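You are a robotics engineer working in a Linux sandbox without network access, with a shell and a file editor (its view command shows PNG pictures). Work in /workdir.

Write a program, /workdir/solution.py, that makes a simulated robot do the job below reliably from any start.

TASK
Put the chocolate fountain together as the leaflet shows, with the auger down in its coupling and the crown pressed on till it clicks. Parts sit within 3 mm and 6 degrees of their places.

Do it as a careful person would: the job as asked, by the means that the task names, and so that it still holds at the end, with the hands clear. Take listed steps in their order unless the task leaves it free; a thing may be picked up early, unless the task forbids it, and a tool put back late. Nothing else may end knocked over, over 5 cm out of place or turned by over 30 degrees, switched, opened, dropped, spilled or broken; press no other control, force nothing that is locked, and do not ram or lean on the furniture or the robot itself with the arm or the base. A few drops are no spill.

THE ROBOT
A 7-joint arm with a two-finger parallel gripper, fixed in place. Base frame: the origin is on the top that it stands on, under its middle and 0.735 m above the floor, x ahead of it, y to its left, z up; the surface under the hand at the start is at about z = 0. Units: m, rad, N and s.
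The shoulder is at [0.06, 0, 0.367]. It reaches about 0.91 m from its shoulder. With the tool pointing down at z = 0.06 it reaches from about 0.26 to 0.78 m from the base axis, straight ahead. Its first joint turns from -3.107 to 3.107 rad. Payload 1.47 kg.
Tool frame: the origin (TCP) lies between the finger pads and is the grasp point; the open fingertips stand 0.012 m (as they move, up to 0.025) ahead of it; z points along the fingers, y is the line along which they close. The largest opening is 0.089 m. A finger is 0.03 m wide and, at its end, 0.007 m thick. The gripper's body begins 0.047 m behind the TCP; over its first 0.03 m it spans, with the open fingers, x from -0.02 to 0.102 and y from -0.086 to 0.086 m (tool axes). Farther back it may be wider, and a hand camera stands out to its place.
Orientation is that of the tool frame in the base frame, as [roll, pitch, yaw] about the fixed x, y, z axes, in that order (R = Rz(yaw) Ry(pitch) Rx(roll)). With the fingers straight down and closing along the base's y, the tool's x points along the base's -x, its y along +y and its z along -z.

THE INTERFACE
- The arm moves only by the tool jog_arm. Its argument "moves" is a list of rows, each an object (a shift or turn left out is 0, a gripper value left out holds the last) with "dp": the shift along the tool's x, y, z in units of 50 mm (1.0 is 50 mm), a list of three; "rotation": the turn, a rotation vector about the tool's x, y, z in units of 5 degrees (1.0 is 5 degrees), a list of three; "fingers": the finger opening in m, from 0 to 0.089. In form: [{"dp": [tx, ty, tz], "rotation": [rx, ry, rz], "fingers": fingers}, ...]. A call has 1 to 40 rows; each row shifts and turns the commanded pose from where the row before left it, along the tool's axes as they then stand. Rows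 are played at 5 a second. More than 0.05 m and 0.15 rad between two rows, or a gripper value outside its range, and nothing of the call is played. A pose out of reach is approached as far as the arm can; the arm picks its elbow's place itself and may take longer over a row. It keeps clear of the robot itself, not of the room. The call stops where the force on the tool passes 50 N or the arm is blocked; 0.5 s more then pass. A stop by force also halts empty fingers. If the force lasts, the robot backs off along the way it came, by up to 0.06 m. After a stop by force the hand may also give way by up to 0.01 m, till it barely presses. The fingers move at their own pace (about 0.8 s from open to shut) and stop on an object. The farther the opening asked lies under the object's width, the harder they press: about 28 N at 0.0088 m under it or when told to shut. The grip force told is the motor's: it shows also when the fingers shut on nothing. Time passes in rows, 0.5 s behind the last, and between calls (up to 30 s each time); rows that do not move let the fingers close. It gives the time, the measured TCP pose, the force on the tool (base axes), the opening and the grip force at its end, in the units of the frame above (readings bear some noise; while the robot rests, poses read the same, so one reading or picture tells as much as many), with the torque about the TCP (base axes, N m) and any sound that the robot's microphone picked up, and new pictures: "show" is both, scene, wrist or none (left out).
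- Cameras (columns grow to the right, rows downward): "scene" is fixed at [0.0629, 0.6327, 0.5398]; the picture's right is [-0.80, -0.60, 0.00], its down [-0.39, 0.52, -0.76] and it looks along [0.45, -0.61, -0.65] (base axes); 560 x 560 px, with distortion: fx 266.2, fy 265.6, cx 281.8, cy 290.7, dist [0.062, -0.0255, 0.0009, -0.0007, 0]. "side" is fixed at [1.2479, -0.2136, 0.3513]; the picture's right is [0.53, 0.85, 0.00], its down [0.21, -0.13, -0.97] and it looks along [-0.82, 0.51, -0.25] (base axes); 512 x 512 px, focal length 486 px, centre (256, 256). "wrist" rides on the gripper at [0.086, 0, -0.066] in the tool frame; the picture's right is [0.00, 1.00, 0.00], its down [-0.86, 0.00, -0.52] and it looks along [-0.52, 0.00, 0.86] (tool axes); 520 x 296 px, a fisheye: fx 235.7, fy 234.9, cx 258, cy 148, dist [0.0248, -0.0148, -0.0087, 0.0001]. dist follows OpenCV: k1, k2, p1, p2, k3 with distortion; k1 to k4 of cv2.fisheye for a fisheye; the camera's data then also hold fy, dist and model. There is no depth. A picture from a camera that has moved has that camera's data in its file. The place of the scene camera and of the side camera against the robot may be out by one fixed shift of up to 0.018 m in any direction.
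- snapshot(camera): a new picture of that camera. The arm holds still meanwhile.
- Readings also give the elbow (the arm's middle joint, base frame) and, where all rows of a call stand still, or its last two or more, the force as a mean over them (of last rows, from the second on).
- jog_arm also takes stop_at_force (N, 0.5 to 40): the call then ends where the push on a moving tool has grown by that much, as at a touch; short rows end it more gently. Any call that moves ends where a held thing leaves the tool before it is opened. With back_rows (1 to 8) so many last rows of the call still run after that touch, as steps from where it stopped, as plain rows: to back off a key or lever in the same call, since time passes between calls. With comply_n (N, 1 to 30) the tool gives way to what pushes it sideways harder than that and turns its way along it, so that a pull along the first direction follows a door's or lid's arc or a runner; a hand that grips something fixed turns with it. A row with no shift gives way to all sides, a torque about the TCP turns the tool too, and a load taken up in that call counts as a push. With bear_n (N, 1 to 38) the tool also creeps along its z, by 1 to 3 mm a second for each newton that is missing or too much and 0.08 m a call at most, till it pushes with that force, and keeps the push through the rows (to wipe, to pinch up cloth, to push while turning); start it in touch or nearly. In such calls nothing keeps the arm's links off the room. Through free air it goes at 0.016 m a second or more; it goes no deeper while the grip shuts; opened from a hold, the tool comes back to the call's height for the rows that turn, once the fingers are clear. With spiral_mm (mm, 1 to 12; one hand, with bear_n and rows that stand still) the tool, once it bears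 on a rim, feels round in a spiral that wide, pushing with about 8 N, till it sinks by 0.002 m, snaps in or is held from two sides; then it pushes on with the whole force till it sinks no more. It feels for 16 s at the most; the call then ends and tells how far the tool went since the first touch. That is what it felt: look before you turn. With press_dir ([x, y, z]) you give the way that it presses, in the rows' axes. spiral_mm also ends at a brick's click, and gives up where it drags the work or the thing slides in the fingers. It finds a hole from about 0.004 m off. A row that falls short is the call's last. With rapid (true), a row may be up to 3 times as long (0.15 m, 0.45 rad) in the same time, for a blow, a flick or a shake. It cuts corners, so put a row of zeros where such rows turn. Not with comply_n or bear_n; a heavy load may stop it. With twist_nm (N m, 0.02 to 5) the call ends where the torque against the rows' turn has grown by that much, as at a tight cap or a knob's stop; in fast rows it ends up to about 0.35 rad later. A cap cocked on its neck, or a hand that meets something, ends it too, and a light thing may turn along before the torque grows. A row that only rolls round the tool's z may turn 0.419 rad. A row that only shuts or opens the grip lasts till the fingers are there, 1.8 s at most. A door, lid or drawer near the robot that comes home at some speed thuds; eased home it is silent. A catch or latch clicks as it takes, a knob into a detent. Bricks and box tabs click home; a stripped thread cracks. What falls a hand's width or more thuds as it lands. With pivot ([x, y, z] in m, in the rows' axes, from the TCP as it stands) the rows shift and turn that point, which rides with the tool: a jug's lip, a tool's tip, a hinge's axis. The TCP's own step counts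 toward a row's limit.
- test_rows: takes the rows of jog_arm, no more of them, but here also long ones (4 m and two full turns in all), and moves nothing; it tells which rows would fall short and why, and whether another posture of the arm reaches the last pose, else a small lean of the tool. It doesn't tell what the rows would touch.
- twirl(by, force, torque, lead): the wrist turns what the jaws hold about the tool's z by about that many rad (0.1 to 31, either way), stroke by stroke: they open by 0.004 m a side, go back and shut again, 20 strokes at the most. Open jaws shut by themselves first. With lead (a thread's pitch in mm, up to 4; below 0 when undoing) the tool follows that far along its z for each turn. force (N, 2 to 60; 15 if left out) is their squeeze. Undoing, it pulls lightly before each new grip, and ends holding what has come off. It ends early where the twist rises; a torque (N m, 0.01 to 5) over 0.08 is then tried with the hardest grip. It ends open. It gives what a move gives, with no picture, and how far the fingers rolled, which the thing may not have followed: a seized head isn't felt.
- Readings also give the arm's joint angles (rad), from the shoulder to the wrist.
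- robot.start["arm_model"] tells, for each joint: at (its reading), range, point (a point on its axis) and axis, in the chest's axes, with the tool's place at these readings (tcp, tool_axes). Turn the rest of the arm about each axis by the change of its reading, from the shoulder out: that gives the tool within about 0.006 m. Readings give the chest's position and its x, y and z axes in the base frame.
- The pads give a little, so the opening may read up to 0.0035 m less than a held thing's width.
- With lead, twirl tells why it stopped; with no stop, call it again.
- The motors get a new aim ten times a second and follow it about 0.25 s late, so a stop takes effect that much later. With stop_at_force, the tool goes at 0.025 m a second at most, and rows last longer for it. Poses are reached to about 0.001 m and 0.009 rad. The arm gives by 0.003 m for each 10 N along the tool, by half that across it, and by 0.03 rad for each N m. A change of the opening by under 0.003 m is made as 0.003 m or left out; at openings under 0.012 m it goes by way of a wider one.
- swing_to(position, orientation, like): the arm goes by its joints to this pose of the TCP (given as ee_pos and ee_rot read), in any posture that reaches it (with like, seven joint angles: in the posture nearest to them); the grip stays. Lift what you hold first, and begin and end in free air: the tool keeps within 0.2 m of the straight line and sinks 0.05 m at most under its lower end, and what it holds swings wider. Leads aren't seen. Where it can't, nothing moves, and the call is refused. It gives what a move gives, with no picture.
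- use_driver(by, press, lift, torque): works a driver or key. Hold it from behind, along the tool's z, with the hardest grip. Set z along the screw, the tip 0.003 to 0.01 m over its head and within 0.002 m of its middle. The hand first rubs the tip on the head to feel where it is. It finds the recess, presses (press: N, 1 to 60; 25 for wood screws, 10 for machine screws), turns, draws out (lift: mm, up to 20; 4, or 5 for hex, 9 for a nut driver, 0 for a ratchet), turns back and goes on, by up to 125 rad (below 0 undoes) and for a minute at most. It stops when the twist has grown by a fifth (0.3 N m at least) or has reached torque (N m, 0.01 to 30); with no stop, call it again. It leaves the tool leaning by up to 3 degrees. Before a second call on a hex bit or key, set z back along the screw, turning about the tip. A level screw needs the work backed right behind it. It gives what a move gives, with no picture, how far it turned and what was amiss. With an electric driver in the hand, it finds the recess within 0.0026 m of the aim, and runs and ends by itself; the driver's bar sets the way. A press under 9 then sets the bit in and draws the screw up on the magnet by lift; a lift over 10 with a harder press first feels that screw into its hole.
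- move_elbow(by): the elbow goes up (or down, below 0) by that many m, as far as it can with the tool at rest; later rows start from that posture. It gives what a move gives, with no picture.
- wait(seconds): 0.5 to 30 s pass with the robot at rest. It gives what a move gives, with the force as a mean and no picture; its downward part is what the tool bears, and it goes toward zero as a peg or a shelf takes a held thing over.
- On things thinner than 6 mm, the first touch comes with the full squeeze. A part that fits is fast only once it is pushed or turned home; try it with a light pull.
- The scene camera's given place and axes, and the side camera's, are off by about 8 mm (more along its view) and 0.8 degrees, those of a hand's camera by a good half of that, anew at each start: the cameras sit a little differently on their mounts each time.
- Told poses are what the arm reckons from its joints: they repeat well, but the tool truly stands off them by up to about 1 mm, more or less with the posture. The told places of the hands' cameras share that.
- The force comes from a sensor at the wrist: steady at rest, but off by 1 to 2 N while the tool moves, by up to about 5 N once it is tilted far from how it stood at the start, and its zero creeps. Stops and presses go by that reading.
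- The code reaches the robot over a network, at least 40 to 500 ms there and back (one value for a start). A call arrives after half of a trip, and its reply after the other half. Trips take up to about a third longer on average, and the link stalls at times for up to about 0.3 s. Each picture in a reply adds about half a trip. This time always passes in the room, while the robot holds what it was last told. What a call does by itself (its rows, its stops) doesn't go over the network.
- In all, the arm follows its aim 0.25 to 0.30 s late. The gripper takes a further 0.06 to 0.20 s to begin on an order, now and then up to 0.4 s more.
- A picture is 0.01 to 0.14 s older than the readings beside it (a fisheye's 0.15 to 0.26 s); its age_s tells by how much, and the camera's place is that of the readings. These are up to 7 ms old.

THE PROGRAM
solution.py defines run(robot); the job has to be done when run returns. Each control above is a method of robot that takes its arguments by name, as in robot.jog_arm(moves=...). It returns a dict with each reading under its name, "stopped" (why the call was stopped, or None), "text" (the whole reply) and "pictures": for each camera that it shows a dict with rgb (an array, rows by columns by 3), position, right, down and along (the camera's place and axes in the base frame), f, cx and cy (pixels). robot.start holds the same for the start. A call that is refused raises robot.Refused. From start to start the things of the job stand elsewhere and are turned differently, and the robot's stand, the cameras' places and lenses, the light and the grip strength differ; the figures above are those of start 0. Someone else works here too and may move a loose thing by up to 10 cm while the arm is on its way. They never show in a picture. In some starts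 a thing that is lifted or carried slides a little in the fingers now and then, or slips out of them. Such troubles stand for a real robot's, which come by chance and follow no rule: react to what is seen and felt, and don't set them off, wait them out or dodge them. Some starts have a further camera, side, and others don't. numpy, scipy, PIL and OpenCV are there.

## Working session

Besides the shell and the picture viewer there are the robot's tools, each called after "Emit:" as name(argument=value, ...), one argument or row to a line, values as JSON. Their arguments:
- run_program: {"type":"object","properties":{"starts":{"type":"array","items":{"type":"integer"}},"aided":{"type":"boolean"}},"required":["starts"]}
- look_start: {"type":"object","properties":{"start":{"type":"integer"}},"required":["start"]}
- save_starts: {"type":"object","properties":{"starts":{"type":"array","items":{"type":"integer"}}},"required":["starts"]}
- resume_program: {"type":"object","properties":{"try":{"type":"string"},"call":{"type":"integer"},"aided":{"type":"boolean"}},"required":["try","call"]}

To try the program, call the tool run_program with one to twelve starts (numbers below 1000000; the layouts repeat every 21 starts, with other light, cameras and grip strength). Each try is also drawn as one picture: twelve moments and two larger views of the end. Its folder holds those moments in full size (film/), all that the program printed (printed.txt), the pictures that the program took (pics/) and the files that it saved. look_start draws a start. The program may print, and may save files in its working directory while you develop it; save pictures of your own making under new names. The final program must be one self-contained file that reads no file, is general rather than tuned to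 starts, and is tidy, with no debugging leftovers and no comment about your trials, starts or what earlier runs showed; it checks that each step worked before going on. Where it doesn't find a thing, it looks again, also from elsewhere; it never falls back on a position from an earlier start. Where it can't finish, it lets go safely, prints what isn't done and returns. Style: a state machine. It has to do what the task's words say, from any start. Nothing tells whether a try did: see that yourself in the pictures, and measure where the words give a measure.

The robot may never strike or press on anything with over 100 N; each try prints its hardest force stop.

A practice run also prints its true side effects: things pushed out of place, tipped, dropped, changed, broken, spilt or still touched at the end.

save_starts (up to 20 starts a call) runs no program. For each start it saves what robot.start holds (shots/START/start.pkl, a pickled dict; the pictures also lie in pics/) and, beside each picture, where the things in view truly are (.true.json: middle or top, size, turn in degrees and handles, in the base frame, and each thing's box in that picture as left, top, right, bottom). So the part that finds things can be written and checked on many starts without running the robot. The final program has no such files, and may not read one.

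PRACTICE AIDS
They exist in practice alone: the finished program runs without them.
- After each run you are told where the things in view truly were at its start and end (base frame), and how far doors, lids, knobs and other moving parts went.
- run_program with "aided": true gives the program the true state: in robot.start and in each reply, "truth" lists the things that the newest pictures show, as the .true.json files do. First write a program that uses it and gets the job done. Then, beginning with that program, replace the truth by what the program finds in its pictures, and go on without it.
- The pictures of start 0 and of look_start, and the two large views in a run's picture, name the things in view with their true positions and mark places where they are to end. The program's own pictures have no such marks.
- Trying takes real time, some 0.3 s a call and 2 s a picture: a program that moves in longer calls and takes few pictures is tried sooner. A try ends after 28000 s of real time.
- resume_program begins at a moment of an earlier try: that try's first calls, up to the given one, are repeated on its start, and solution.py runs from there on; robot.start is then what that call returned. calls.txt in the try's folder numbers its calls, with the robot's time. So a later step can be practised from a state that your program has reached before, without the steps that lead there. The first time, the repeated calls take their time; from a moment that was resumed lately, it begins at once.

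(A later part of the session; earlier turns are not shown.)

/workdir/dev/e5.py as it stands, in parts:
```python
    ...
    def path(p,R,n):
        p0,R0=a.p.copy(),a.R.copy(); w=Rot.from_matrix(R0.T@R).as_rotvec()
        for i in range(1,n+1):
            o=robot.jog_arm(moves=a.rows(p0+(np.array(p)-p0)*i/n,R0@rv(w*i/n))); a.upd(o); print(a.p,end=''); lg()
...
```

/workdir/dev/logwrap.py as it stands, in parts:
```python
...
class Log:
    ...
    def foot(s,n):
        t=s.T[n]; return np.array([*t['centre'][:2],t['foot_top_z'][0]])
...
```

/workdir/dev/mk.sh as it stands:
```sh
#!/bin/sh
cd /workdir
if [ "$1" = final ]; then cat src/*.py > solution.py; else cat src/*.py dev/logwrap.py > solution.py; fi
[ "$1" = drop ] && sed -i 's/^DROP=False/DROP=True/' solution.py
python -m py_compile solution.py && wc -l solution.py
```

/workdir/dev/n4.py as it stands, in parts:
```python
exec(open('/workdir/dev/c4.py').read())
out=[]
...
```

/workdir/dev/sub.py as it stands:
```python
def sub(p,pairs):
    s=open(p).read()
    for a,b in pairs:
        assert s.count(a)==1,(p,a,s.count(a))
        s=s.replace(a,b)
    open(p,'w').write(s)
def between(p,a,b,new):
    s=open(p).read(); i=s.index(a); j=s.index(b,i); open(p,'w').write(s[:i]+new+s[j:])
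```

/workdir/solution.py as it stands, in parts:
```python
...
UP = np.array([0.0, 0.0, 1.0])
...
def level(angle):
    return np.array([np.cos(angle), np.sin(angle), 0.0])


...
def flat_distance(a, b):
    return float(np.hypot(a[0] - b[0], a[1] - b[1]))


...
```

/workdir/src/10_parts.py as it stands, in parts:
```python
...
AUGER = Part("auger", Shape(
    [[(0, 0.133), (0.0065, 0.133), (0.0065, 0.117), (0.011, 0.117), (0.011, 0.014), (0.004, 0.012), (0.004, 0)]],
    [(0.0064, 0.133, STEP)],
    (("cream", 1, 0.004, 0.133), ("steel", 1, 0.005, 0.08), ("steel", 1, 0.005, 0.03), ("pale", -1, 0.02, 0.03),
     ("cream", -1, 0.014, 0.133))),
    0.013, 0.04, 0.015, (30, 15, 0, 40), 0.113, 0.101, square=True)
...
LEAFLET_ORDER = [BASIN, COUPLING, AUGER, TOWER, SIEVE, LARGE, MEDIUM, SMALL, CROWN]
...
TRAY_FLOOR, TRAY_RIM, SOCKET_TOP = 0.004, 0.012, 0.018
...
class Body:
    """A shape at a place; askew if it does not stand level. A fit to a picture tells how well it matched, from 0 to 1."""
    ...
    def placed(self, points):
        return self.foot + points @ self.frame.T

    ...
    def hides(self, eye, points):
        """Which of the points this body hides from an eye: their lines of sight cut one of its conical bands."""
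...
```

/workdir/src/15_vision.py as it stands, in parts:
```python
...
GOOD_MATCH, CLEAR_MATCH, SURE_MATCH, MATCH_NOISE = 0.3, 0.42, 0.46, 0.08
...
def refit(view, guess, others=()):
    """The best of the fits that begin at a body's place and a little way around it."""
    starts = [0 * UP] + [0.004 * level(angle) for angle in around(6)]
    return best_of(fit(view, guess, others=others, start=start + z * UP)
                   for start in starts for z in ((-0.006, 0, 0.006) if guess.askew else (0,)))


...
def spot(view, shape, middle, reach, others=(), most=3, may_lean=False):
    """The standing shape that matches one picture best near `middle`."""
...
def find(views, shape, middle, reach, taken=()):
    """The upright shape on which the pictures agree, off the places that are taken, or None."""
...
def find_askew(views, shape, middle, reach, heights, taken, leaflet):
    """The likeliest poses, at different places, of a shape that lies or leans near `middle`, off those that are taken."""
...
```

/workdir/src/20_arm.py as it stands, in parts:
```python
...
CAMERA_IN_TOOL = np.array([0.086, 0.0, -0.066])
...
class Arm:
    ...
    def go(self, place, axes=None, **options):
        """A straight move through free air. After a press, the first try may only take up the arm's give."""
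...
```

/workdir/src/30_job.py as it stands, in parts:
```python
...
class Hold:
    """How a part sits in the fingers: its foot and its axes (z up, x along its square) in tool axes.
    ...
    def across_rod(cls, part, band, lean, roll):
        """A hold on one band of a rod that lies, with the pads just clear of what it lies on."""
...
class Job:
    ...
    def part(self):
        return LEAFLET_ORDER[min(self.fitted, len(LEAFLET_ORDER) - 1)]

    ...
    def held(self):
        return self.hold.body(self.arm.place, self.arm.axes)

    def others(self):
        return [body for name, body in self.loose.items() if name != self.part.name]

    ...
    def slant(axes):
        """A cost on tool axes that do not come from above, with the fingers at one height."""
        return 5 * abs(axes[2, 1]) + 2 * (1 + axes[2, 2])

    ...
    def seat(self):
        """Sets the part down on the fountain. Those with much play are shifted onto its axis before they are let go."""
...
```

```bash
cd /workdir && cat src/30_job.py
```

```text
# ---------------------------------------------------------------- the job

LOOKING_DOWN = np.radians(31)
SURVEY_SPOTS = [(0.38, -0.07), (0.35, -0.33), (0.45, 0.22), (0.55, -0.15)]
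IN_FINGERS = (0.0004, 0.0004, 0.004, 0.03, 0.03)
ON_AXIS = (0.0007, 0.0007, 0.008, 0.02, 0.02)
TWISTS = np.radians([0, 7, -7, 16, -16, 28, -28, 42])
HEADINGS = 36
LYING, OVERTURNED = np.radians([50, 95])
LIFT = 0.031
HANDY_REACH = 0.5
MOST_VISITS = 9


@dataclass
class Hold:
    """How a part sits in the fingers: its foot and its axes (z up, x along its square) in tool axes.

    A part that was taken as it lay has to be set down, at one of the `tilts` (degrees), and taken anew.
    """
    part: Part
    foot: np.ndarray
    frame: np.ndarray
    tilts: tuple = ()

    @classmethod
    def planned(cls, part, lean):
        """The hold in which the lowest corner of the leaning pads is at the part's grip depth."""
        frame, slope = tool_axes(0, lean).T, np.tan(abs(lean)) + 1e-6
        inward = np.clip(0.002 * (1 / slope - slope), -0.004, PAD_HALF_WIDTH)
        side = 1 if lean >= 0 else -1
        grip = np.array([-side * PAD_HALF_WIDTH, 0, fingertip(part.width)]) + side * inward * frame[:, 0]
        return cls(part, grip - (part.shape.height - part.depth) * frame[:, 2], frame)

    @classmethod
    def across_rod(cls, part, band, lean, roll):
        """A hold on one band of a rod that lies, with the pads just clear of what it lies on."""
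        radius, high, _, low = band
        frame = turn(roll * UP) @ tool_axes(0, lean).T
        back = (max(radius - 0.003, 0.0065) - PAD_HALF_WIDTH * np.cos(lean)) / np.sin(lean)
        foot = (fingertip(2 * radius) - back) * UP - max((low + high) / 2, low + 0.021) * frame[:, 2]
        return cls(replace(part, width=2 * radius, opening=2 * radius + 0.016), foot, frame,
                   (0,) if part is AUGER else (0, -92, 92))

    @classmethod
    def by_sleeve(cls, part, lean):
        """A hold on the sleeve of a crown that lies upside down."""
        hold = cls.planned(replace(part, width=0.041, opening=0.06), lean)
        return cls(hold.part, hold.foot + part.shape.height * hold.frame[:, 2], hold.frame * [-1, 1, -1], (-92, -80, 80, 92))

    @classmethod
    def by_skirt(cls, part, roll):
        """A hold on the rim of an overturned dome, with a finger on either face of its skirt."""
        r, z, radius, _ = part.shape.bands[-1]
        inward, tangent = np.array([radius - r, 0, z]) / np.hypot(radius - r, z), level(np.pi / 2)
        frame = turn(roll * UP) @ np.array([tangent, np.cross(inward, tangent), inward])
        foot = (fingertip(0.003) - 0.013) * UP + radius * frame[:, 0]
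        return cls(replace(part, width=0.003, opening=0.026), foot, frame, (35, 45, 55, 65))

    @property
    def lying(self):
        return bool(self.tilts)

    def tool_pose(self, foot, frame):
        axes = frame @ self.frame.T
        return foot - axes @ self.foot, axes

    def body(self, place, axes):
        return Body(self.part.shape, place + axes @ self.foot, axes @ self.frame[:, 2], askew=self.lying)

    def balls(self):
        shape, size = self.part.shape, min(0.012, self.part.shape.radius)
        heights = np.linspace(size, shape.height - size, 2 + int(shape.height / 0.03))
        centres = np.array([(shape.radius - size) * level(a) + z * UP for z in heights for a in around(16)])
        return np.column_stack([self.foot + centres @ self.frame.T, np.full(len(centres), size + 0.001)])


class Job:
    """The state machine. Each state is a method that returns the next state.

    survey -> see_fountain -> grasp -> carry -> seat -> inspect -> grasp ... -> press_crown -> finish.
    A state that fails raises Trouble; `recover` then leads through put_back, review or search to a new grasp.
    """

    def __init__(self, robot):
        self.robot, self.arm = robot, Arm(robot)
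        self.mount, self.tint, self.overviews = 0 * MOUNT_DOUBTS, np.ones(3), []
        self.axis, self.leaflet = None, None
        self.shaft_turn, self.shaft_seen_at = 0.0, None
        self.loose, self.homes = {}, {}
        self.fitted, self.clicked = 0, False
        self.hold, self.way_out = None, None
        self.setbacks = 0

    def run(self):
        state, visits = self.survey, Counter()
        while state:
            visits[state, self.fitted] += 1
            if visits[state, self.fitted] > MOST_VISITS:
                state = self.finish
            try:
                state = state()
            except (Trouble, self.robot.Refused) as trouble:
                print(f"{state.__name__}, {self.part.name}: {trouble}")
                state = None if state == self.finish else self.recover(state)

    # ---- what is known

    @property
    def part(self):
        return LEAFLET_ORDER[min(self.fitted, len(LEAFLET_ORDER) - 1)]

    @property
    def fountain(self):
        return Body(FOUNTAINS[self.fitted], self.axis)

    @property
    def held(self):
        return self.hold.body(self.arm.place, self.arm.axes)

    def others(self):
        return [body for name, body in self.loose.items() if name != self.part.name]

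    def layers(self):
        return [Body(part.shape, self.axis + part.seat * UP) for part in LEAFLET_ORDER[:self.fitted]]

    def room(self, work=None, hold=None):
        """The things on the table; `work` is the part or the fountain that the hand may come close to.

        To reach a part that has fallen among the others, the hand may come closer to them.
        """
        fountain = [(*self.axis[:2], 0.085, 0.0, 0.06), (*self.axis[:2], 0.063, 0.0, 0.076), (*self.axis[:2], 0.008, 0.0, 0.1)]
        fountain += [post for body in self.layers() for post in body.posts()]
        body = None if hold or self.hold else self.loose.get(self.part.name)
        own, trim = body.posts() if body else [], 0.008 if body and body.askew else 0.0
        rest = [(x, y, radius - trim, foot, top - trim) for other in self.others() for x, y, radius, foot, top in other.posts()]
        if work == "fountain":
            return Room(rest, fountain, self.leaflet)
        if body and self.on_fountain(body):
            over = [post for post in fountain if body.askew and post[4] > body.top[2] + 0.02]
            return Room(rest + over, fountain + own, self.leaflet)
        return Room(rest + fountain, own, self.leaflet)

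    def on_fountain(self, body):
        return flat_distance(body.centre, self.axis) < 0.1 and body.lowest > 0.06

    def gripping(self, hold=None):
        return abs(self.arm.gap - (self.hold or hold).part.width) < 0.006

    def check_grip(self, hold=None):
        if not self.gripping(hold):
            raise Trouble("it is not in the fingers")

    # ---- looking

    def picture(self):
        self.arm.rest()
        picture = self.robot.snapshot(camera="wrist")["pictures"]["wrist"]
        return View(picture, self.arm, self.mount, self.tint)

    def look(self, target, distance, room, facing=None, unlike=(), slant=0.0):
        """A picture from over a target, at one of some distances, if possible facing one way and unlike other pictures."""
        routes, costs = [], []
        for length, lean, heading in product(np.ravel(distance), np.radians([0, 15, 30]), around(16) + (facing or 0.0)):
            axes = tool_axes(heading, LOOKING_DOWN + lean)
            eye = target + length * (UP - np.tan(lean + 0.12) * level(heading))
            routes.append([(eye - axes @ CAMERA_IN_TOOL, axes)])
            alike = sum(1 + np.cos(heading - bearing(view.axes[:, 0])) for view in unlike)
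            askew = 0 if facing is None else abs(wrap(heading - facing, np.pi))
            costs.append(3 * abs(lean - slant) + 0.3 * alike + 2 * askew + 16 * length)
        if self.arm.gap < OPEN - 0.004:
            self.arm.fingers(OPEN)
        self.arm.begin(self.arm.plans(routes, room, costs), room)
        return self.picture()

    def look_twice(self, target, distance):
        first = self.look(target + 0.03 * UP, distance, self.room())
        return [first, self.look(target + 0.03 * UP, distance + 0.06, self.room(), unlike=[first] * 2)]

    def look_from_two_sides(self, target, distance, posts=()):
        room = self.room()
        room.work.extend(posts)
        distances = distance, 1.5 * distance
        first = self.look(target, distances, room, slant=np.radians(15))
        return [first, self.look(target, distances, room, unlike=[first] * 6, slant=np.radians(15))]

    def guesses(self, views, middle, reach, *heights):
        return find_askew(views, self.part.shape, middle, reach, heights, self.layers() + self.others(), self.leaflet)

    def make_out(self, guesses):
        """Whether a closer look shows the part, however it lies, at one of these guesses; if so, notes its pose."""
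        for guess in guesses:
            views, low = self.look_from_two_sides(guess.centre, 0.19, guess.posts()), max(0.0, guess.lowest - 0.02)
            found = self.guesses(views, guess.centre, 0.03, low, low + 0.04)
            if found and found[0].match > SURE_MATCH:
                self.loose[self.part.name] = self.as_it_stands(views, found[0])
                return True
        return False

    @staticmethod
    def as_it_stands(views, body):
        """A part that is low and all but upright stands level, on a tray or on the table beside it."""
        if body.tilt > np.radians(4) or body.lowest > (TRAY_FLOOR + TRAY_RIM) / 2:
            return body
        on_tray = max(painted(view, body, (("teal", 1, body.shape.radius + 0.006, 0),)) for view in views) > 0.5
        return Body(body.shape, at_height(body.top, TRAY_FLOOR * on_tray))

    def learn_mount(self, views, bodies):
        """Works out how the camera sits from the places at which these pictures show the same things."""
        for reach in (0.016, 0.005):
            found = [(view, name, spot(view, body.shape, body.foot, reach, most=1))
                     for view in views for name, body in bodies.items() if steep(view, body.top)]
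            sightings = [entry for entry in found if entry[2].match > CLEAR_MATCH]
            if len(sightings) < 8:
                raise Trouble("too few things show clearly")
            self.mount, places = calibrate(sightings, self.mount)
            for view in views:
                view.remount(self.mount)
            for name, place in places.items():
                bodies[name].foot = at_height(place, bodies[name].foot[2])

    def name_parts(self, views, reach):
        """Finds the loose parts that are still missing, the big ones first."""
        for part in sorted(LEAFLET_ORDER, key=lambda part: -part.shape.radius):
            if part.name not in self.loose:
                body = find(views, part.shape, self.axis + TRAY_FLOOR * UP, reach, [self.fountain, *self.loose.values()])
                self.loose.update({part.name: body} if body else {})

    # ---- states: finding things

    def find_base(self, room):
        """Finds the base from high up and makes sure of it from right above. Returns the two pictures."""
        for x, y in SURVEY_SPOTS:
            first = self.look(np.array([x, y, 0.0]), 0.62, room, facing=0.0)
            self.tint = self.tint * first.balance()
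            base = spot(first, BASE, np.array([x, y, 0.0]), 0.5)
            if base.match > GOOD_MATCH:
                leaflet = find_leaflet(first, base.foot)
                second = self.look(base.foot, 0.5, room, facing=leaflet and bearing(leaflet[1]))
                base = spot(second, BASE, base.foot, 0.03)
                if base.match > GOOD_MATCH:
                    self.axis = at_height(base.foot, 0)
                    return [first, second]
        raise Trouble("the base is not to be seen")

    def survey(self):
        """Finds the base, the leaflet and the parts from above."""
        high, low = (Room([(0.45, 0.0, 1.2, -1.0, top)], []) for top in (0.29, 0.18))
        self.arm.shift(max(0.0, 0.4 - self.arm.place[2]) * UP)
        views = self.find_base(high)
        leaflet = find_leaflet(views[1], self.axis)
        if leaflet is None or abs(views[1].axes[:, 1] @ leaflet[1]) > 0.6:
            views.append(self.look(self.axis, 0.5, high, facing=leaflet and bearing(leaflet[1]), unlike=views[1:]))
            leaflet = find_leaflet(views[2], self.axis) or leaflet
        if leaflet is None:
            raise Trouble("the leaflet is not to be seen")
        self.leaflet = low.leaflet = leaflet
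        along = np.cross(leaflet[1], UP)
        for way in (-0.26, 0.26):
            views.append(self.look(self.axis + way * along - 0.02 * leaflet[1], 0.37, low, unlike=views[1:]))
        base, self.loose = self.fountain, {}
        rough = {part.name: best_of(spot(view, part.shape, self.axis + TRAY_FLOOR * UP, 0.45) for view in views[-2:])
                 for part in (BASIN, LARGE, MEDIUM, SIEVE, SMALL, CROWN, COUPLING)}
        self.learn_mount(views, {"base": base, **rough})
        self.axis = base.foot
        self.name_parts(views[1:], 0.5)
        for way in (-0.16, 0.16, 0.32, -0.32):
            if len(self.loose) < len(LEAFLET_ORDER):
                views.append(self.look(self.axis + way * along, 0.44, low, unlike=views[2:]))
                self.learn_mount(views, {"base": base, **self.loose})
                self.name_parts(views[1:], 0.55)
        missing = [part.name for part in LEAFLET_ORDER if part.name not in self.loose]
        if missing:
            raise Trouble(f"not to be seen: {', '.join(missing)}")
        self.overviews, self.homes = views, {name: (body.foot, 0.0) for name, body in self.loose.items()}
        return self.see_fountain

    def see_fountain(self):
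        """Measures where the fountain stands and how its shaft is turned; the first time, also the camera's mount."""
        shape, views = FOUNTAINS[self.fitted], []
        for _ in range(7):
            views.append(self.look(self.fountain.top, 0.135, self.room(), unlike=views[-1:] * 2))
            body = spot(views[-1], shape, self.axis, 0.015)
            if body.match < GOOD_MATCH or flat_distance(body.foot, self.axis) > 0.012:
                self.find_fountain()
                views = []
            elif len(views) == 3 or self.fitted > 2:
                break
        else:
            raise Trouble("the fountain does not show clearly")
        if self.overviews:
            self.learn_mount(self.overviews + views, {"base": self.fountain, **self.loose})
            self.overviews = []
        self.axis = at_height(np.median([spot(view, shape, self.axis, 0.015).foot for view in views], 0), 0)
        self.see_shaft(views)
        return self.next_step()

    def see_shaft(self, views):
        """Measures how the square shaft, or the square hole of the coupling on it, is turned."""
        turns = [square_turn(view, self.fountain.top, 0.0055 if self.fitted < 2 else 0.007) for view in views]
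        self.shaft_turn = min(turns, key=lambda angle: np.abs(wrap(np.array(turns) - angle, np.pi / 2)).sum())
< truncated lines 304-491 >
...ck_grip(hold)
        across, meant = arm.axes[:, 1], hold.body(arm.place, arm.axes)
        up = tipping(body.up, body.up - body.askew * across * (across @ (body.up - meant.up))) @ body.up
        top = body.top - across * (across @ (body.top - meant.top))
        centred = Body(part.shape, top - part.shape.height * up, up, askew=body.askew)
        gripped = fit(view, centred, play_of(body) / 5)
        gripped = gripped if gripped.match > GOOD_MATCH else centred
        self.take_hold(hold, gripped, square if part.square else None)
        if not body.askew and not self.on_fountain(body):
            self.homes[part.name] = gripped.foot, square
        return self.lift

    def take_hold(self, hold, body, square=None):
        """Notes how the part sits in the fingers and, if given, how its square is turned."""
        arm, frame = self.arm, self.arm.axes @ hold.frame
        frame = tipping(frame[:, 2], body.up) @ frame if square is None else body.frame @ turn(square * UP)
        self.hold = replace(hold, foot=arm.axes.T @ (body.foot - arm.place), frame=arm.axes.T @ frame)
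        arm.load = self.hold.balls()

    def under_plate(self, foot):
        """Whether the part, lifted straight up from there, would catch under the robot's plate."""
        shape = self.part.shape
        return shape.height < PLATE[0, 2] and plate_gap(at_height(foot, PLATE[:, 2].mean())) < shape.radius + 0.008

    def way_clear_of_plate(self, foot):
        """The shortest level shift that takes a low part out from under the robot's plate."""
        radius, room = self.part.shape.radius, self.room()
        shifts = np.array([length * level(angle) for length in np.arange(0, 0.08, 0.005) for angle in around(16)])
        gaps = [room.gaps(at_height(foot, z) + shifts, with_work=False) - radius for z in (0.02, PLATE[:, 2].mean())]
        return shifts[np.argmax(np.minimum(np.min(gaps, 0), 0.012) - 0.1 * np.linalg.norm(shifts, axis=1))]

    def lift(self):
        """Lifts the part clear and checks how it sits in the fingers."""
        arm, held = self.arm, self.held
        if self.on_fountain(held):
            arm.go(arm.aim[0] + max(LIFT, self.part.entry + 0.02 - held.lowest) * UP, stop_at_force=15)
        else:
            top = arm.aim[0][2] + LIFT
            if self.under_plate(held.foot):
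                arm.go(arm.aim[0] + 0.013 * UP)
                arm.go(arm.aim[0] + self.way_clear_of_plate(held.foot), step=0.015)
            arm.go(arm.aim[0] + (top - arm.aim[0][2]) * (held.up if self.part is AUGER and not self.hold.lying else UP), step=0.012)
        self.way_out = None
        if self.hold.lying:
            return self.put_back
        if self.check_hold(self.picture()) and self.setbacks < 3:
            raise Trouble("it slid in the fingers")
        return self.carry

    def check_hold(self, view):
        """Measures the part in the fingers again; tells whether it has slid."""
        self.check_grip()
        before = self.held
        lower = [replace(before, foot=before.foot - drop * UP) for drop in np.arange(0, self.part.depth, 0.004)]
        fits = [fit(view, before, IN_FINGERS, window=1.5)] + [fit(view, body, IN_FINGERS, window=4) for body in lower]
        body = max(fits, key=lambda body: body.match + MATCH_NOISE * (abs(body.top[2] - before.top[2]) < 0.0028))
        if body.match < 0.7 * GOOD_MATCH or angle_between(body.up, before.up) > np.radians(4):
            raise Trouble("it has turned in the fingers")
        slid = body.top[2] < before.top[2] - 0.0028 or flat_distance(body.top, before.top) > 0.0015
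        body = Body(before.shape, before.foot + slid * (body.top - before.top), before.up)
        if self.part is AUGER and not self.hold.lying and flat_distance(body.foot, self.axis) > 0.1:
            body = leaning(view, body)
        self.take_hold(self.hold, body)
        return slid

    def carry(self):
        """Takes the part over the fountain and looks at both. On a new try, a fainter fountain will do if it is in place."""
        plan = self.arm.begin(self.seat_plans(self.hold), self.room("fountain"))
        view = self.picture()
        if self.check_hold(view):
            return self.carry
        seen = self.fountain_past_part(view)
        moved = flat_distance(seen.foot, self.axis)
        enough = GOOD_MATCH * (0.7 if self.setbacks and moved < 0.003 else 1.0)
        if seen.match < enough or self.part.square and flat_distance(seen.foot, self.shaft_seen_at) > 0.02:
            raise Trouble("the fountain is not where it was")
        self.axis = at_height(seen.foot, 0)
        if moved > 0.005:
            return self.carry
        self.arm.go(*plan.route[1])
        return self.seat

    def fountain_past_part(self, view):
        """The fountain as it shows past the held part. The basin leaves just the shaft to be seen, through its hole."""
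        if self.part is BASIN:
            return Body(BASE, self.axis, match=painted(view, self.fountain, SHAFT_PAINT))
        seen = refit(view, self.fountain, [self.held])
        if seen.match > CLEAR_MATCH:
            return seen
        elsewhere = spot(view, self.fountain.shape, self.axis, 0.12, [self.held], most=8)
        return elsewhere if elsewhere.match > seen.match + MATCH_NOISE else seen

    def lower(self, seat, entry, twists):
        """Lowers the held part onto a seat. Where it sticks, it feels for the hole and is turned a little."""
        arm, foot, start = self.arm, self.hold.foot, self.arm.aim[1]
        for twist in twists:
            arm.bring(foot, at_height(seat, entry + 0.005), turn(twist * UP) @ start)
            for _ in range(3):
                arm.shift((seat[2] - 0.003 - self.held.foot[2]) * UP, step=0.003, stop_at_force=4)
                self.check_grip()
                left = self.held.foot[2] - seat[2]
                if left < 0.005:
                    if left > 0.0015:
                        arm.bear(7)
                    return
                arm.bear(8, spiral_mm=3)
                self.check_grip()
                if self.held.foot[2] - seat[2] > left - 0.002 or flat_distance(self.held.foot, seat) > (0.006 if self.part.square else 0.012):
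                    break
            arm.go(arm.aim[0] + (entry + 0.005 - self.held.foot[2]) * UP, stop_at_force=15)
        raise Trouble("it does not go down to its seat")

    def let_go(self):
        """Opens the fingers and draws them away. A skirt rests on the lower finger till that slopes down."""
        arm, part, hold = self.arm, self.part, self.hold
        self.loose[part.name] = Body(part.shape, self.held.foot)
        self.hold, arm.load = None, NO_LOAD
        if hold.lying and part in DOMES:
            arm.fingers(0.05)
            slope = turn(0.55 * turn_vector(tipping(arm.axes[:, 2], -UP)))
            arm.move(arm.aim[0] - 0.05 * arm.axes[:, 2] - 0.02 * UP, slope @ arm.axes)
        else:
            arm.fingers(hold.part.width + 0.015)
        self.way_out = -0.06 * arm.axes[:, 2] if hold.lying or part in DOMES else (part.depth + 0.03) * UP
        self.withdraw()

    def withdraw(self):
        way_out, self.way_out = self.way_out, None
        if way_out is not None:
            self.arm.shift(way_out, step=0.02)

    def seat(self):
        """Sets the part down on the fountain. Those with much play are shifted onto its axis before they are let go."""
        part, seat = self.part, self.axis + self.part.seat * UP
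        self.arm.sounds.clear()
        self.lower(seat, part.entry, TWISTS if part.square else [0.0, 0.0])
        if part in (TOWER, SIEVE) and 0.0008 < flat_distance(self.held.foot, seat) < 0.004:
            self.arm.shift(at_height(seat - self.held.foot, 0), stop_at_force=3)
        self.let_go()
        return self.inspect

    def in_place(self, body):
        return abs(body.foot[2] - self.part.seat) < 0.0055 and angle_between(body.up, UP) < np.radians(5)

    def on_axis(self, view, heights):
        """The part as it shows best on the fountain's axis, tried at several heights.

        The crown's hole looks just like the tower's, so the crown's rim has to show by itself.
        """
        fits = [fit(view, Body(self.part.shape, self.axis + z * UP), ON_AXIS, [self.fountain], window=4) for z in heights]
        body = max(fits, key=lambda body: body.match + MATCH_NOISE * self.in_place(body))
        body.match *= painted(view, body)
        if self.part is CROWN:
            body.match *= fit(view, replace(body, shape=CROWN_RIM), play_of(body) / 8, window=1.5).match > 0.13
        return body

    def count_in(self, views):
        """Takes the part as fitted."""
        self.loose.pop(self.part.name, None)
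        self.fitted, self.setbacks = self.fitted + 1, 0
        if self.part is AUGER:
            self.see_shaft(views)
        return self.next_step()

    def inspect(self):
        """Checks in a picture that the part sits where the leaflet shows it."""
        view = self.picture()
        whole = refit(view, Body(FOUNTAINS[self.fitted + 1], self.axis))
        if whole.match > GOOD_MATCH:
            self.axis = at_height(whole.foot, 0)
            body = self.on_axis(view, [self.part.seat, self.part.seat + 0.012])
            if body.match > GOOD_MATCH and self.in_place(body):
                return self.count_in([view])
        return self.review

    def press_crown(self):
        """Presses in the crown's cup with the fingers nearly shut, harder and harder, till it clicks."""
        arm, gap = self.arm, 0.012
        arm.fingers(gap)
        tips, crown = fingertip(gap) * UP, Body(CROWN.shape, self.axis + CROWN.seat * UP)
        routes = [[(crown.top + (fingertip(gap) + z) * UP, tool_axes(heading, 0)) for z in (0.035, -0.016)]
                  for heading in around(12)]
        room = self.room("fountain")
        arm.begin(arm.plans(routes, room, self.attempt_bias(len(routes)), at_work=True), room)
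        seen = refit(self.picture(), crown)
        if seen.match < GOOD_MATCH or flat_distance(seen.foot, self.axis) > 0.005:
            raise Trouble("the crown is not where it was")
        self.way_out = 0.05 * UP
        arm.bring(tips, seen.top - 0.002 * UP, within=0.0006)
        if not arm.shift(-0.018 * UP, step=0.002, stop_at_force=3):
            raise Trouble("the fingers missed the crown")
        touch = arm.place
        for force in (10, 18, 26, 32, 38):
            if "snap" in arm.sounds or flat_distance(arm.place, touch) > 0.006:
                break
            arm.bear(force, at_height(touch - arm.place, 0))
        else:
            if "snap" not in arm.sounds:
                arm.shift(-0.002 * UP, step=0.0005)
        self.clicked = "snap" in arm.sounds
        if not self.clicked:
            raise Trouble("the crown did not click")
        self.withdraw()
        return self.see_fountain

    # ---- states: after a setback

    def recover(self, state):
        """Chooses how to go on after a state has failed."""
        self.setbacks += 1
        if self.clicked:
            return self.finish
        if self.fitted == len(LEAFLET_ORDER):
            self.fitted -= 1
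            self.loose[CROWN.name] = Body(CROWN.shape, self.axis + CROWN.seat * UP)
        if self.hold and not self.gripping():
            self.loose[self.part.name] = Body(self.part.shape, at_height(self.held.foot, TRAY_FLOOR))
            self.hold, self.arm.load, self.way_out = None, NO_LOAD, self.way_out if state == self.lift else 0.03 * UP
        if self.hold:
            return self.put_back
        if self.shaft_seen_at is None:
            return self.survey
        return self.back_off

    def back_off(self):
        """Opens the fingers, draws them away and looks at things anew."""
        self.arm.fingers(max(self.arm.gap, self.part.opening))
        self.withdraw()
        last = self.loose.get(self.part.name)
        return self.review if last is None or flat_distance(last.foot, self.axis) < 0.13 else self.search

    def put_back(self):
        """Sets the held part down on a tray, to take it anew."""
        part, arm, home = self.part, self.arm, self.homes[self.part.name][0]
        away = flat_distance(self.held.foot, home) > 0.08 or self.held.tilt > np.radians(4)
        if flat_distance(self.held.foot, self.axis) < 0.03:
            arm.go(arm.aim[0] + max(0.0, part.entry + 0.02 - self.held.foot[2]) * UP, stop_at_force=15)
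        if away:
            home = self.hold.body(*arm.begin(self.stand_plans(self.hold), self.room()).route[-1]).foot
        elif self.under_plate(home):
            home = home + self.way_clear_of_plate(home)
        self.check_grip()
        if part is AUGER:
            before = self.hold.frame[:, 2]
            self.check_hold(self.picture())
            if angle_between(before, self.hold.frame[:, 2]) > 0.01:
                return self.carry
            self.lower(home, SOCKET_TOP, TWISTS)
        else:
            arm.go(arm.aim[0] + at_height(home - self.held.foot, 0))
            arm.shift((home[2] - 0.004 - self.held.foot[2]) * UP, step=0.004, stop_at_force=4)
        tipped = self.held.tilt > np.radians(20)
        self.let_go()
        self.loose[part.name].foot[2] = home[2]
        return self.search if tipped else self.see_fountain if away else self.grasp

    def review(self):
        """Looks from two sides whether the part is on the fountain: in its place, stuck above it or askew."""
        part = self.part
        views = self.look_from_two_sides(self.axis + (part.entry + part.shape.height) * UP, 0.14)
        whole = best_of(spot(view, shape, self.axis, 0.1) for view in views for shape in FOUNTAINS[self.fitted:][:2])
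        if whole.match > GOOD_MATCH:
            self.axis = at_height(whole.foot, 0)
            first, second = (self.on_axis(view, np.arange(part.seat, part.entry + 0.012, 0.006)) for view in views)
            if first.match + second.match > 2 * CLEAR_MATCH and abs(first.foot[2] - second.foot[2]) < 0.006:
                self.loose[part.name] = best_of([first, second])
                return self.count_in(views) if self.in_place(self.loose[part.name]) else self.grasp
        if self.make_out(self.guesses(views, self.axis, 0.09, 0.07, part.entry + 0.02)):
            return self.grasp
        return self.search if whole.match > GOOD_MATCH else self.see_fountain

    def finish(self):
        """Lets go, takes the hand clear and tells how things stand."""
        undone = [part.name for part in LEAFLET_ORDER[self.fitted:]]
        if undone or not self.clicked:
            print("Not done:", ", ".join([f"the {name} is not fitted" for name in undone] or ["the crown has not clicked"]))
        else:
            print("The fountain is together and its crown has clicked.")
        if self.hold and self.gripping():
            self.arm.shift(-self.held.foot[2] * UP, step=0.005, stop_at_force=4)
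            self.let_go()
        self.withdraw()
        self.arm.shift(0.04 * UP)


def run(robot):
    Job(robot).run()
```

```bash
cd /workdir && for f in src/*.py; do awk -v f=$f 'length>120{print f":"NR": "$0}' $f; done; sed -n 304,492p src/30_job.py
```

```text
src/10_parts.py:62:                  ((colour, 1, radius - 0.008, 0.4 * neck), ("pale" if colour == "steel" else colour, -1, radius + 0.007, 0),
src/10_parts.py:134:     """The base with the first `count` parts on it. Over the table, the basin's inner edges show better than its rims."""
src/10_parts.py:146:     """A shape at a place; askew if it does not stand level. A fit to a picture tells how well it matched, from 0 to 1."""
src/15_vision.py:52:         return ray[..., :2] * (angle * np.polyval(self.lens, angle ** 2) / off_axis)[..., None] * self.focal + self.middle
src/15_vision.py:296:                 for way, cell in zip(ways.tolist(), np.round((points - origin) / pitch).astype(int) + margin * [1, 1, 0]):
src/15_vision.py:316:     """The likeliest poses, at different places, of a shape that lies or leans near `middle`, off those that are taken."""
src/20_arm.py:24:     finger = [(x, r, back, r) for x in (-0.011, 0, 0.011) for back, r in ((0.003, 0.004), (0.014, 0.004), (0.03, 0.005))]
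src/30_job.py:51:         return cls(hold.part, hold.foot + part.shape.height * hold.frame[:, 2], hold.frame * [-1, 1, -1], (-92, -80, 80, 92))
src/30_job.py:134:         fountain = [(*self.axis[:2], 0.085, 0.0, 0.06), (*self.axis[:2], 0.063, 0.0, 0.076), (*self.axis[:2], 0.008, 0.0, 0.1)]
src/30_job.py:138:         rest = [(x, y, radius - trim, foot, top - trim) for other in self.others() for x, y, radius, foot, top in other.posts()]
src/30_job.py:164:         """A picture from over a target, at one of some distances, if possible facing one way and unlike other pictures."""
src/30_job.py:228:                 body = find(views, part.shape, self.axis + TRAY_FLOOR * UP, reach, [self.fountain, *self.loose.values()])
src/30_job.py:347:                 found = [standing] if standing else find_askew(views, body.shape, middle, 0.3, (0, 0.018), taken, self.leaflet)
src/30_job.py:362:         lead = below.placed(below.shape.points[below.shape.points[:, 2] >= min(below.shape.points[:, 2].max(), part.entry)])
src/30_job.py:370:                 hidden = [Body(part.shape, hover + shift * ahead).hides(place + axes @ CAMERA_IN_TOOL + shift * ahead, lead)
src/30_job.py:408:             return [Hold.across_rod(part, band, lean, roll) for lean, band, roll in product(np.radians([62, 75, 90]), bands, rolls)]
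src/30_job.py:429:                 cost += [4 * self.hidden_share(body, route[:2]) + body.askew * self.slant(route[1][1]) for route in routes]
src/30_job.py:438:         return max([other.hides(place + axes @ CAMERA_IN_TOOL, points).mean() for place, axes in poses for other in tall],
src/30_job.py:468:         body = refit(view, known) if known.askew else spot(view, part.shape, middle, 0.03, self.others(), 5, part is AUGER)
src/30_job.py:484:         if body.match < 0.7 * GOOD_MATCH or np.linalg.norm(body.top - self.loose[part.name].top) > 0.003 * (1 + body.askew):
src/30_job.py:532:             arm.go(arm.aim[0] + (top - arm.aim[0][2]) * (held.up if self.part is AUGER and not self.hold.lying else UP), step=0.012)
src/30_job.py:557:         """Takes the part over the fountain and looks at both. On a new try, a fainter fountain will do if it is in place."""
src/30_job.py:598:                 if self.held.foot[2] - seat[2] > left - 0.002 or flat_distance(self.held.foot, seat) > (0.006 if self.part.square else 0.012):
src/30_job.py:640:         fits = [fit(view, Body(self.part.shape, self.axis + z * UP), ON_AXIS, [self.fountain], window=4) for z in heights]
src/30_job.py:766:             print("Not done:", ", ".join([f"the {name} is not fitted" for name in undone] or ["the crown has not clicked"]))
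        self.shaft_seen_at = self.axis

    def find_fountain(self):
        """Looks for the fountain from farther off, after it has been moved."""
        self.arm.shift(0.1 * UP)
        for distance in (0.36, 0.48):
            body = find(self.look_twice(self.axis, distance), FOUNTAINS[self.fitted], self.axis, distance / 2)
            if body:
                self.axis = at_height(body.foot, 0)
                return
        raise Trouble("the fountain is not to be seen")

    def search(self):
        """Looks for the part, standing or fallen, around its last known place, then along both trays and before them.

        Each new search looks from other places.
        """
        part, back = self.part, self.leaflet[1]
        last = self.loose.pop(part.name).foot if part.name in self.loose else self.axis
        span = (0.32, 0.28, 0.42)[self.setbacks % 3]
        spots = [self.axis + way * np.cross(back, UP) - ahead * back for ahead in (0, 0.25) for way in (0, -span, span)]
        for middle in [at_height(last, 0)] + sorted(spots, key=lambda place: flat_distance(place, last)):
            try:
                views = self.look_twice(middle, 0.3)
            except NoWay:
                continue
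            body = find(views, part.shape, middle + TRAY_FLOOR * UP, 0.3, [self.fountain, *self.others()])
            if body and (part.shape.is_rod or not self.make_out([body])):
                self.loose[part.name] = self.as_it_stands(views, body)
            if body or self.make_out(self.guesses(views, middle, 0.22, 0, 0.018)):
                self.check_neighbours(views, middle)
                return self.grasp
        raise Trouble("it is not to be seen")

    def check_neighbours(self, views, middle):
        """Looks for the other parts that no longer show at their places, as a falling part may knock them away."""
        for name in [name for name in self.loose if name != self.part.name]:
            body = self.loose[name]
            fits = [(view, refit(view, body)) for view in views if steep(view, body.top, [self.fountain])]
            if fits and max(seen.match * painted(view, seen) for view, seen in fits) < GOOD_MATCH:
                del self.loose[name]
                taken = [self.fountain, *self.loose.values()]
                standing = find(views, body.shape, middle + TRAY_FLOOR * UP, 0.3, taken)
                found = [standing] if standing else find_askew(views, body.shape, middle, 0.3, (0, 0.018), taken, self.leaflet)
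                self.loose.update({name: found[0]} if found else {})

    # ---- states: fitting a part

    def next_step(self):
        if self.fitted < len(LEAFLET_ORDER):
            body = self.loose.get(self.part.name)
            return self.grasp if body and not body.askew else self.search
        return self.finish if self.clicked else self.press_crown

    def seat_plans(self, hold):
        """Ways to look at the fountain past or through the held part, and to lower that onto its seat."""
        part, below = hold.part, self.fountain
        hover = self.axis + (part.entry + 0.028) * UP
        lead = below.placed(below.shape.points[below.shape.points[:, 2] >= min(below.shape.points[:, 2].max(), part.entry)])
        routes, offset = [], None
        for angle in self.shaft_turn + around(4) if part.square else around(24):
            frame = turn(angle * UP)
            place, axes = hold.tool_pose(hover, frame)
            ahead = np.cross(UP, axes[:, 1])
            if offset is None:
                offsets = np.arange(-0.06, 0.031, 0.003)
                hidden = [Body(part.shape, hover + shift * ahead).hides(place + axes @ CAMERA_IN_TOOL + shift * ahead, lead)
                          for shift in offsets]
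                offset = offsets[np.argmin(np.convolve(np.mean(hidden, 1), [1, 1, 1], "same")[1:-1]
                                           + 4 * np.abs(offsets[1:-1])) + 1]
            stops = [self.axis + z * UP for z in np.linspace(hover[2], part.seat, 3)]
            routes.append([hold.tool_pose(foot, frame) for foot in [hover + offset * ahead, *stops]])
        return self.arm.plans(routes, self.room("fountain"), self.attempt_bias(len(routes)),
                              gap=part.width, load=hold.balls(), at_work=True)

    def stand_plans(self, hold):
        """Ways to set the held part down, as upright as can be, at its own place or where a wide part stood.

        A part that is let go leaning on its rim will tip onto that place.
        """
        part, (home, square), room = self.part, self.homes[self.part.name], self.room(hold=hold)

        def awkward(place):
            cramped = max(0, 0.13 - room.gaps(at_height(place, 0.05)))
            return abs(flat_distance(place, self.arm.chain.shoulder) - HANDY_REACH) + 3 * cramped

        vacant = [self.homes[other.name][0] for other in LEAFLET_ORDER[:self.fitted] if other in (BASIN, *DOMES)]
        places = sorted([home] + vacant * (hold.lying and part is not AUGER), key=awkward)[:3]
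        places = [place + self.way_clear_of_plate(place) if self.under_plate(place) else place for place in places]
        angles = square + around(4) if part is AUGER else around(24)
        routes, costs = [], []
        for place, tilt, angle in product(places, np.radians(hold.tilts or [0]), angles):
            frame = turn(angle * UP) @ turn([0, tilt, 0])
            body = Body(part.shape, 0 * UP, frame[:, 2])
            aside = -body.centre if abs(tilt) > np.radians(70) else part.shape.radius * (level(angle) - frame[:, 0])
            routes.append([hold.tool_pose(place + at_height(aside, z - body.lowest), frame) for z in (0.039, 0)])
            costs.append(6 * abs(tilt) + 8 * awkward(place) * hold.lying)
        return self.arm.plans(routes, room, costs, gap=hold.part.width, load=hold.balls(), at_work=True)

    def holds(self, body):
        """The holds in which the part may be taken, best first."""
        part, rolls = self.part, (0, np.pi)
        if part.shape.is_rod and body.tilt > LYING:
            bands = [band for band in part.shape.bands if band[1] - band[3] > 0.025]
            return [Hold.across_rod(part, band, lean, roll) for lean, band, roll in product(np.radians([62, 75, 90]), bands, rolls)]
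        if body.tilt < OVERTURNED:
            leans = (55, 72, 45, 88, 30) if part is CROWN and body.tilt > LYING else part.leans
            return [Hold.planned(part, lean) for lean in np.radians(leans)]
        if part is CROWN:
            return [Hold.by_sleeve(part, lean) for lean in np.radians([60, 52])]
        return [Hold.by_skirt(part, roll) for roll in rolls if part in DOMES]

    def grasp_plans(self, body):
        """Ways to take the part, each with its hold, that leave a way to put it on the fountain or to stand it up."""
        options = []
        for rank, hold in enumerate(self.holds(body)):
            if options and options[0][0].cost < 0.3 * rank:
                break
            onward = self.stand_plans(hold) if hold.lying else self.seat_plans(hold)
            angles = bearing(body.up) + around(1 if hold.lying and body.shape.is_rod else HEADINGS)
            poses = [hold.tool_pose(body.foot, body.frame @ turn(angle * UP)) for angle in angles]
            for along_fingers in (False, True)[body.askew:] if onward else ():
                routes = [[(place + (hold.part.depth + 0.04) * (-axes[:, 2] if along_fingers else body.up), axes),
                           (place, axes), (place + LIFT * UP, axes)] for place, axes in poses]
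                cost = 0.3 * (rank + along_fingers) + onward[0].cost + self.attempt_bias(len(routes))
                cost += [4 * self.hidden_share(body, route[:2]) + body.askew * self.slant(route[1][1]) for route in routes]
                plans = self.arm.plans(routes, self.room(), cost, gap=hold.part.opening, at_work=True)
                options = sorted(options + [(plan, hold) for plan in plans[:4]], key=lambda option: option[0].cost)
        return options

    def hidden_share(self, body, poses):
        """How much of a body's top the other parts would hide from the camera in the worse of some tool poses."""
        points = body.top + np.array([0.012 * level(angle) for angle in around(6)])
        tall = [other for other in self.others() if other.top[2] > body.top[2] + 0.02]
        return max([other.hides(place + axes @ CAMERA_IN_TOOL, points).mean() for place, axes in poses for other in tall],
                   default=0.0)

    @staticmethod
    def slant(axes):
        """A cost on tool axes that do not come from above, with the fingers at one height."""
        return 5 * abs(axes[2, 1]) + 2 * (1 + axes[2, 2])

    def attempt_bias(self, count):
        """A small cost on each heading that changes with every setback, so that a new try differs."""
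        return 0.25 * min(self.setbacks, 1) * np.cos(around(count) + 2.4 * self.setbacks)

    def sidestep(self, place, axes):
        """A small shift of the open fingers, in tool axes, away from a neighbour that one of them would brush."""
        balls, shifts = finger_balls(self.arm.gap), np.outer([0, -0.0022, 0.0022], level(np.pi / 2))
        gaps = self.room().gaps(place + (balls[:, :3] + shifts[:, None]) @ axes.T, with_work=False) - balls[:, 3]
        return shifts[np.argmax(np.minimum(gaps.min(1), 0.005))]

    def grasp(self):
        """Takes the part, looking at it from before the fingers, between them and after they close."""
        part, arm, known = self.part, self.arm, self.loose[self.part.name]
        options = self.grasp_plans(known)
        arm.fingers(max([hold.part.opening for _, hold in options[:1]], default=part.opening))
        plan = arm.begin([plan for plan, _ in options], self.room())
        hold, axes = next(hold for option, hold in options if option is plan), plan.route[0][1]
        if abs(arm.gap - hold.part.opening) > 0.003:
            arm.fingers(hold.part.opening)

        view = self.picture()
        middle = at_height(known.foot, known.top[2] - part.shape.height)
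        body = refit(view, known) if known.askew else spot(view, part.shape, middle, 0.03, self.others(), 5, part is AUGER)
        if body.match < 0.8 * GOOD_MATCH:
            raise Trouble("it is not where it was")
        self.loose[part.name] = body
        if np.linalg.norm(body.top - known.top) > 0.007 or angle_between(body.up, known.up) > np.radians(5):
            return self.grasp
        axes = tipping(known.up, body.up) @ axes
        square = square_turn(view, at_height(body.foot, TRAY_RIM), 0.15, "teal") if part is AUGER else 0.0
        self.way_out = plan.route[0][0] - plan.route[1][0]
        grip = hold.foot + part.shape.height * hold.frame[:, 2]
        grip = grip - self.sidestep(body.top - axes @ grip, axes)
        arm.go(body.top - axes @ grip + self.way_out, axes)
        arm.go(body.top - axes @ grip + 0.003 * UP, step=0.01, stop_at_force=7)

        view = self.picture()
        body = fit(view, body, window=5)
        if body.match < 0.7 * GOOD_MATCH or np.linalg.norm(body.top - self.loose[part.name].top) > 0.003 * (1 + body.askew):
            raise Trouble("it has moved")
        square = square_turn(view, body.top, 0.007) if part is COUPLING else square
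        arm.bring(grip, body.top, within=0.001, tries=1)
        arm.fingers(hold.part.width - 0.012)

        view = self.picture()
        self.check_grip(hold)
        across, meant = arm.axes[:, 1], hold.body(arm.place, arm.axes)
```

```bash
cd /workdir && cp solution.py /tmp/before.py && cat > /tmp/ed.py <<'E'
import sys; sys.path.insert(0,'/workdir/dev')
from sub import sub
sub('src/10_parts.py',[
('''((colour, 1, radius - 0.008, 0.4 * neck), ("pale" if colour == "steel" else colour, -1, radius + 0.007, 0),
''','''((colour, 1, radius - 0.008, 0.4 * neck),
                  ("pale" if colour == "steel" else colour, -1, radius + 0.007, 0),
'''),
('''"""The base with the first `count` parts on it. Over the table, the basin's inner edges show better than its rims."""''',
 '''"""The base with the first `count` parts on it.

    Over the table, the basin's inner edges show better than its rims.
    """'''),
('''"""A shape at a place; askew if it does not stand level. A fit to a picture tells how well it matched, from 0 to 1."""''',
 '''"""A shape at a place; askew if it does not stand level. A fit to a picture sets its match, from 0 to 1."""'''),
])
sub('src/15_vision.py',[
('''        return ray[..., :2] * (angle * np.polyval(self.lens, angle ** 2) / off_axis)[..., None] * self.focal + self.middle
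''','''        scale = angle * np.polyval(self.lens, angle ** 2) / off_axis
        return ray[..., :2] * scale[..., None] * self.focal + self.middle
'''),
('''                for way, cell in zip(ways.tolist(), np.round((points - origin) / pitch).astype(int) + margin * [1, 1, 0]):
''','''                for way, cell in zip(ways.tolist(),
                                     np.round((points - origin) / pitch).astype(int) + margin * [1, 1, 0]):
'''),
('''"""The likeliest poses, at different places, of a shape that lies or leans near `middle`, off those that are taken."""''',
 '''"""The likeliest poses of a shape that lies or leans near `middle`, at different places that are not taken."""'''),
])
sub('src/20_arm.py',[
('''    finger = [(x, r, back, r) for x in (-0.011, 0, 0.011) for back, r in ((0.003, 0.004), (0.014, 0.004), (0.03, 0.005))]
''','''    finger = [(x, r, back, r) for x in (-0.011, 0, 0.011)
              for back, r in ((0.003, 0.004), (0.014, 0.004), (0.03, 0.005))]
'''),
])
sub('src/30_job.py',[
('''hold.frame * [-1, 1, -1], (-92, -80, 80, 92))''','''hold.frame * [-1, 1, -1],
                   (-92, -80, 80, 92))'''),
('''(*self.axis[:2], 0.063, 0.0, 0.076), (*self.axis[:2], 0.008''','''(*self.axis[:2], 0.063, 0.0, 0.076),
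                    (*self.axis[:2], 0.008'''),
('''foot, top - trim) for other in self.others() for x''','''foot, top - trim)
                for other in self.others() for x'''),
('''"""A picture from over a target, at one of some distances, if possible facing one way and unlike other pictures."""''',
 '''"""A picture from over a target, at one of some distances, if possible facing one way and unlike others."""'''),
('''                body = find(views, part.shape, self.axis + TRAY_FLOOR * UP, reach, [self.fountain, *self.loose.values()])
''','''                taken = [self.fountain, *self.loose.values()]
                body = find(views, part.shape, self.axis + TRAY_FLOOR * UP, reach, taken)
'''),
('''                found = [standing] if standing else find_askew(views, body.shape, middle, 0.3, (0, 0.018), taken, self.leaflet)
''','''                found = ([standing] if standing else
                         find_askew(views, body.shape, middle, 0.3, (0, 0.018), taken, self.leaflet))
'''),
('''        lead = below.placed(below.shape.points[below.shape.points[:, 2] >= min(below.shape.points[:, 2].max(), part.entry)])
''','''        heights = below.shape.points[:, 2]
        lead = below.placed(below.shape.points[heights >= min(heights.max(), part.entry)])
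'''),
('''                offsets = np.arange(-0.06, 0.031, 0.003)
                hidden = [Body(part.shape, hover + shift * ahead).hides(place + axes @ CAMERA_IN_TOOL + shift * ahead, lead)
                          for shift in offsets]
''','''                offsets, eye = np.arange(-0.06, 0.031, 0.003), place + axes @ CAMERA_IN_TOOL
                hidden = [Body(part.shape, hover + shift * ahead).hides(eye + shift * ahead, lead) for shift in offsets]
'''),
('''            return [Hold.across_rod(part, band, lean, roll) for lean''','''            return [Hold.across_rod(part, band, lean, roll)
                    for lean'''),
('''+ body.askew * self.slant(route[1][1]) for route in routes]''','''+ body.askew * self.slant(route[1][1])
                         for route in routes]'''),
('''        body = refit(view, known) if known.askew else spot(view, part.shape, middle, 0.03, self.others(), 5, part is AUGER)
''','''        body = (refit(view, known) if known.askew else
                spot(view, part.shape, middle, 0.03, self.others(), 5, part is AUGER))
'''),
('''        if body.match < 0.7 * GOOD_MATCH or np.linalg.norm(body.top - self.loose[part.name].top) > 0.003 * (1 + body.askew):
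''','''        moved = np.linalg.norm(body.top - self.loose[part.name].top)
        if body.match < 0.7 * GOOD_MATCH or moved > 0.003 * (1 + body.askew):
'''),
('''            arm.go(arm.aim[0] + (top - arm.aim[0][2]) * (held.up if self.part is AUGER and not self.hold.lying else UP), step=0.012)
''','''            way = held.up if self.part is AUGER and not self.hold.lying else UP
            arm.go(arm.aim[0] + (top - arm.aim[0][2]) * way, step=0.012)
'''),
('''"""Takes the part over the fountain and looks at both. On a new try, a fainter fountain will do if it is in place."""''',
 '''"""Takes the part over the fountain and looks at both.

        On a new try, a fainter fountain will do if it is in place.
        """'''),
('''                if self.held.foot[2] - seat[2] > left - 0.002 or flat_distance(self.held.foot, seat) > (0.006 if self.part.square else 0.012):
''','''                astray = flat_distance(self.held.foot, seat) > (0.006 if self.part.square else 0.012)
                if astray or self.held.foot[2] - seat[2] > left - 0.002:
'''),
('''ON_AXIS, [self.fountain], window=4) for z in heights]''','''ON_AXIS, [self.fountain], window=4)
                for z in heights]'''),
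('''        undone = [part.name for part in LEAFLET_ORDER[self.fitted:]]
''','''        undone = [f"the {part.name} is not fitted" for part in LEAFLET_ORDER[self.fitted:]]
'''),
('''", ".join([f"the {name} is not fitted" for name in undone] or [''','''", ".join(undone or ['''),
])
E
python /tmp/ed.py && dev/mk.sh final && awk 'length>120' solution.py; diff /tmp/before.py solution.py | grep -c '^[<>]'; sed -n 45,55p src/15_vision.py; mkdir -p bak/src_038 && cp src/*.py bak/src_038/
```

```text
1810 solution.py
        return max([other.hides(place + axes @ CAMERA_IN_TOOL, points).mean() for place, axes in poses for other in tall],
76
        self.image *= gains
        return gains

    def project(self, points):
        ray = (points - self.eye) @ self.frame
        off_axis = np.hypot(ray[..., 0], ray[..., 1]) + 1e-12
        angle = np.minimum(np.arctan2(off_axis, ray[..., 2]), 1.25)
        scale = angle * np.polyval(self.lens, angle ** 2) / off_axis
        return ray[..., :2] * scale[..., None] * self.focal + self.middle

    def sample(self, pixels):
```

```bash
cd /workdir && python - <<'E'
import sys; sys.path.insert(0,'/workdir/dev')
from sub import sub
sub('src/30_job.py',[
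('''        return max([other.hides(place + axes @ CAMERA_IN_TOOL, points).mean() for place, axes in poses for other in tall],
                   default=0.0)
''','''        return max([other.hides(place + axes @ CAMERA_IN_TOOL, points).mean()
                    for place, axes in poses for other in tall], default=0.0)
''')])
E
dev/mk.sh final && awk 'length>120' solution.py; cp src/*.py bak/src_038/; tail -5 solution.py
```

```text
1810 solution.py
        self.arm.shift(0.04 * UP)


def run(robot):
    Job(robot).run()
```

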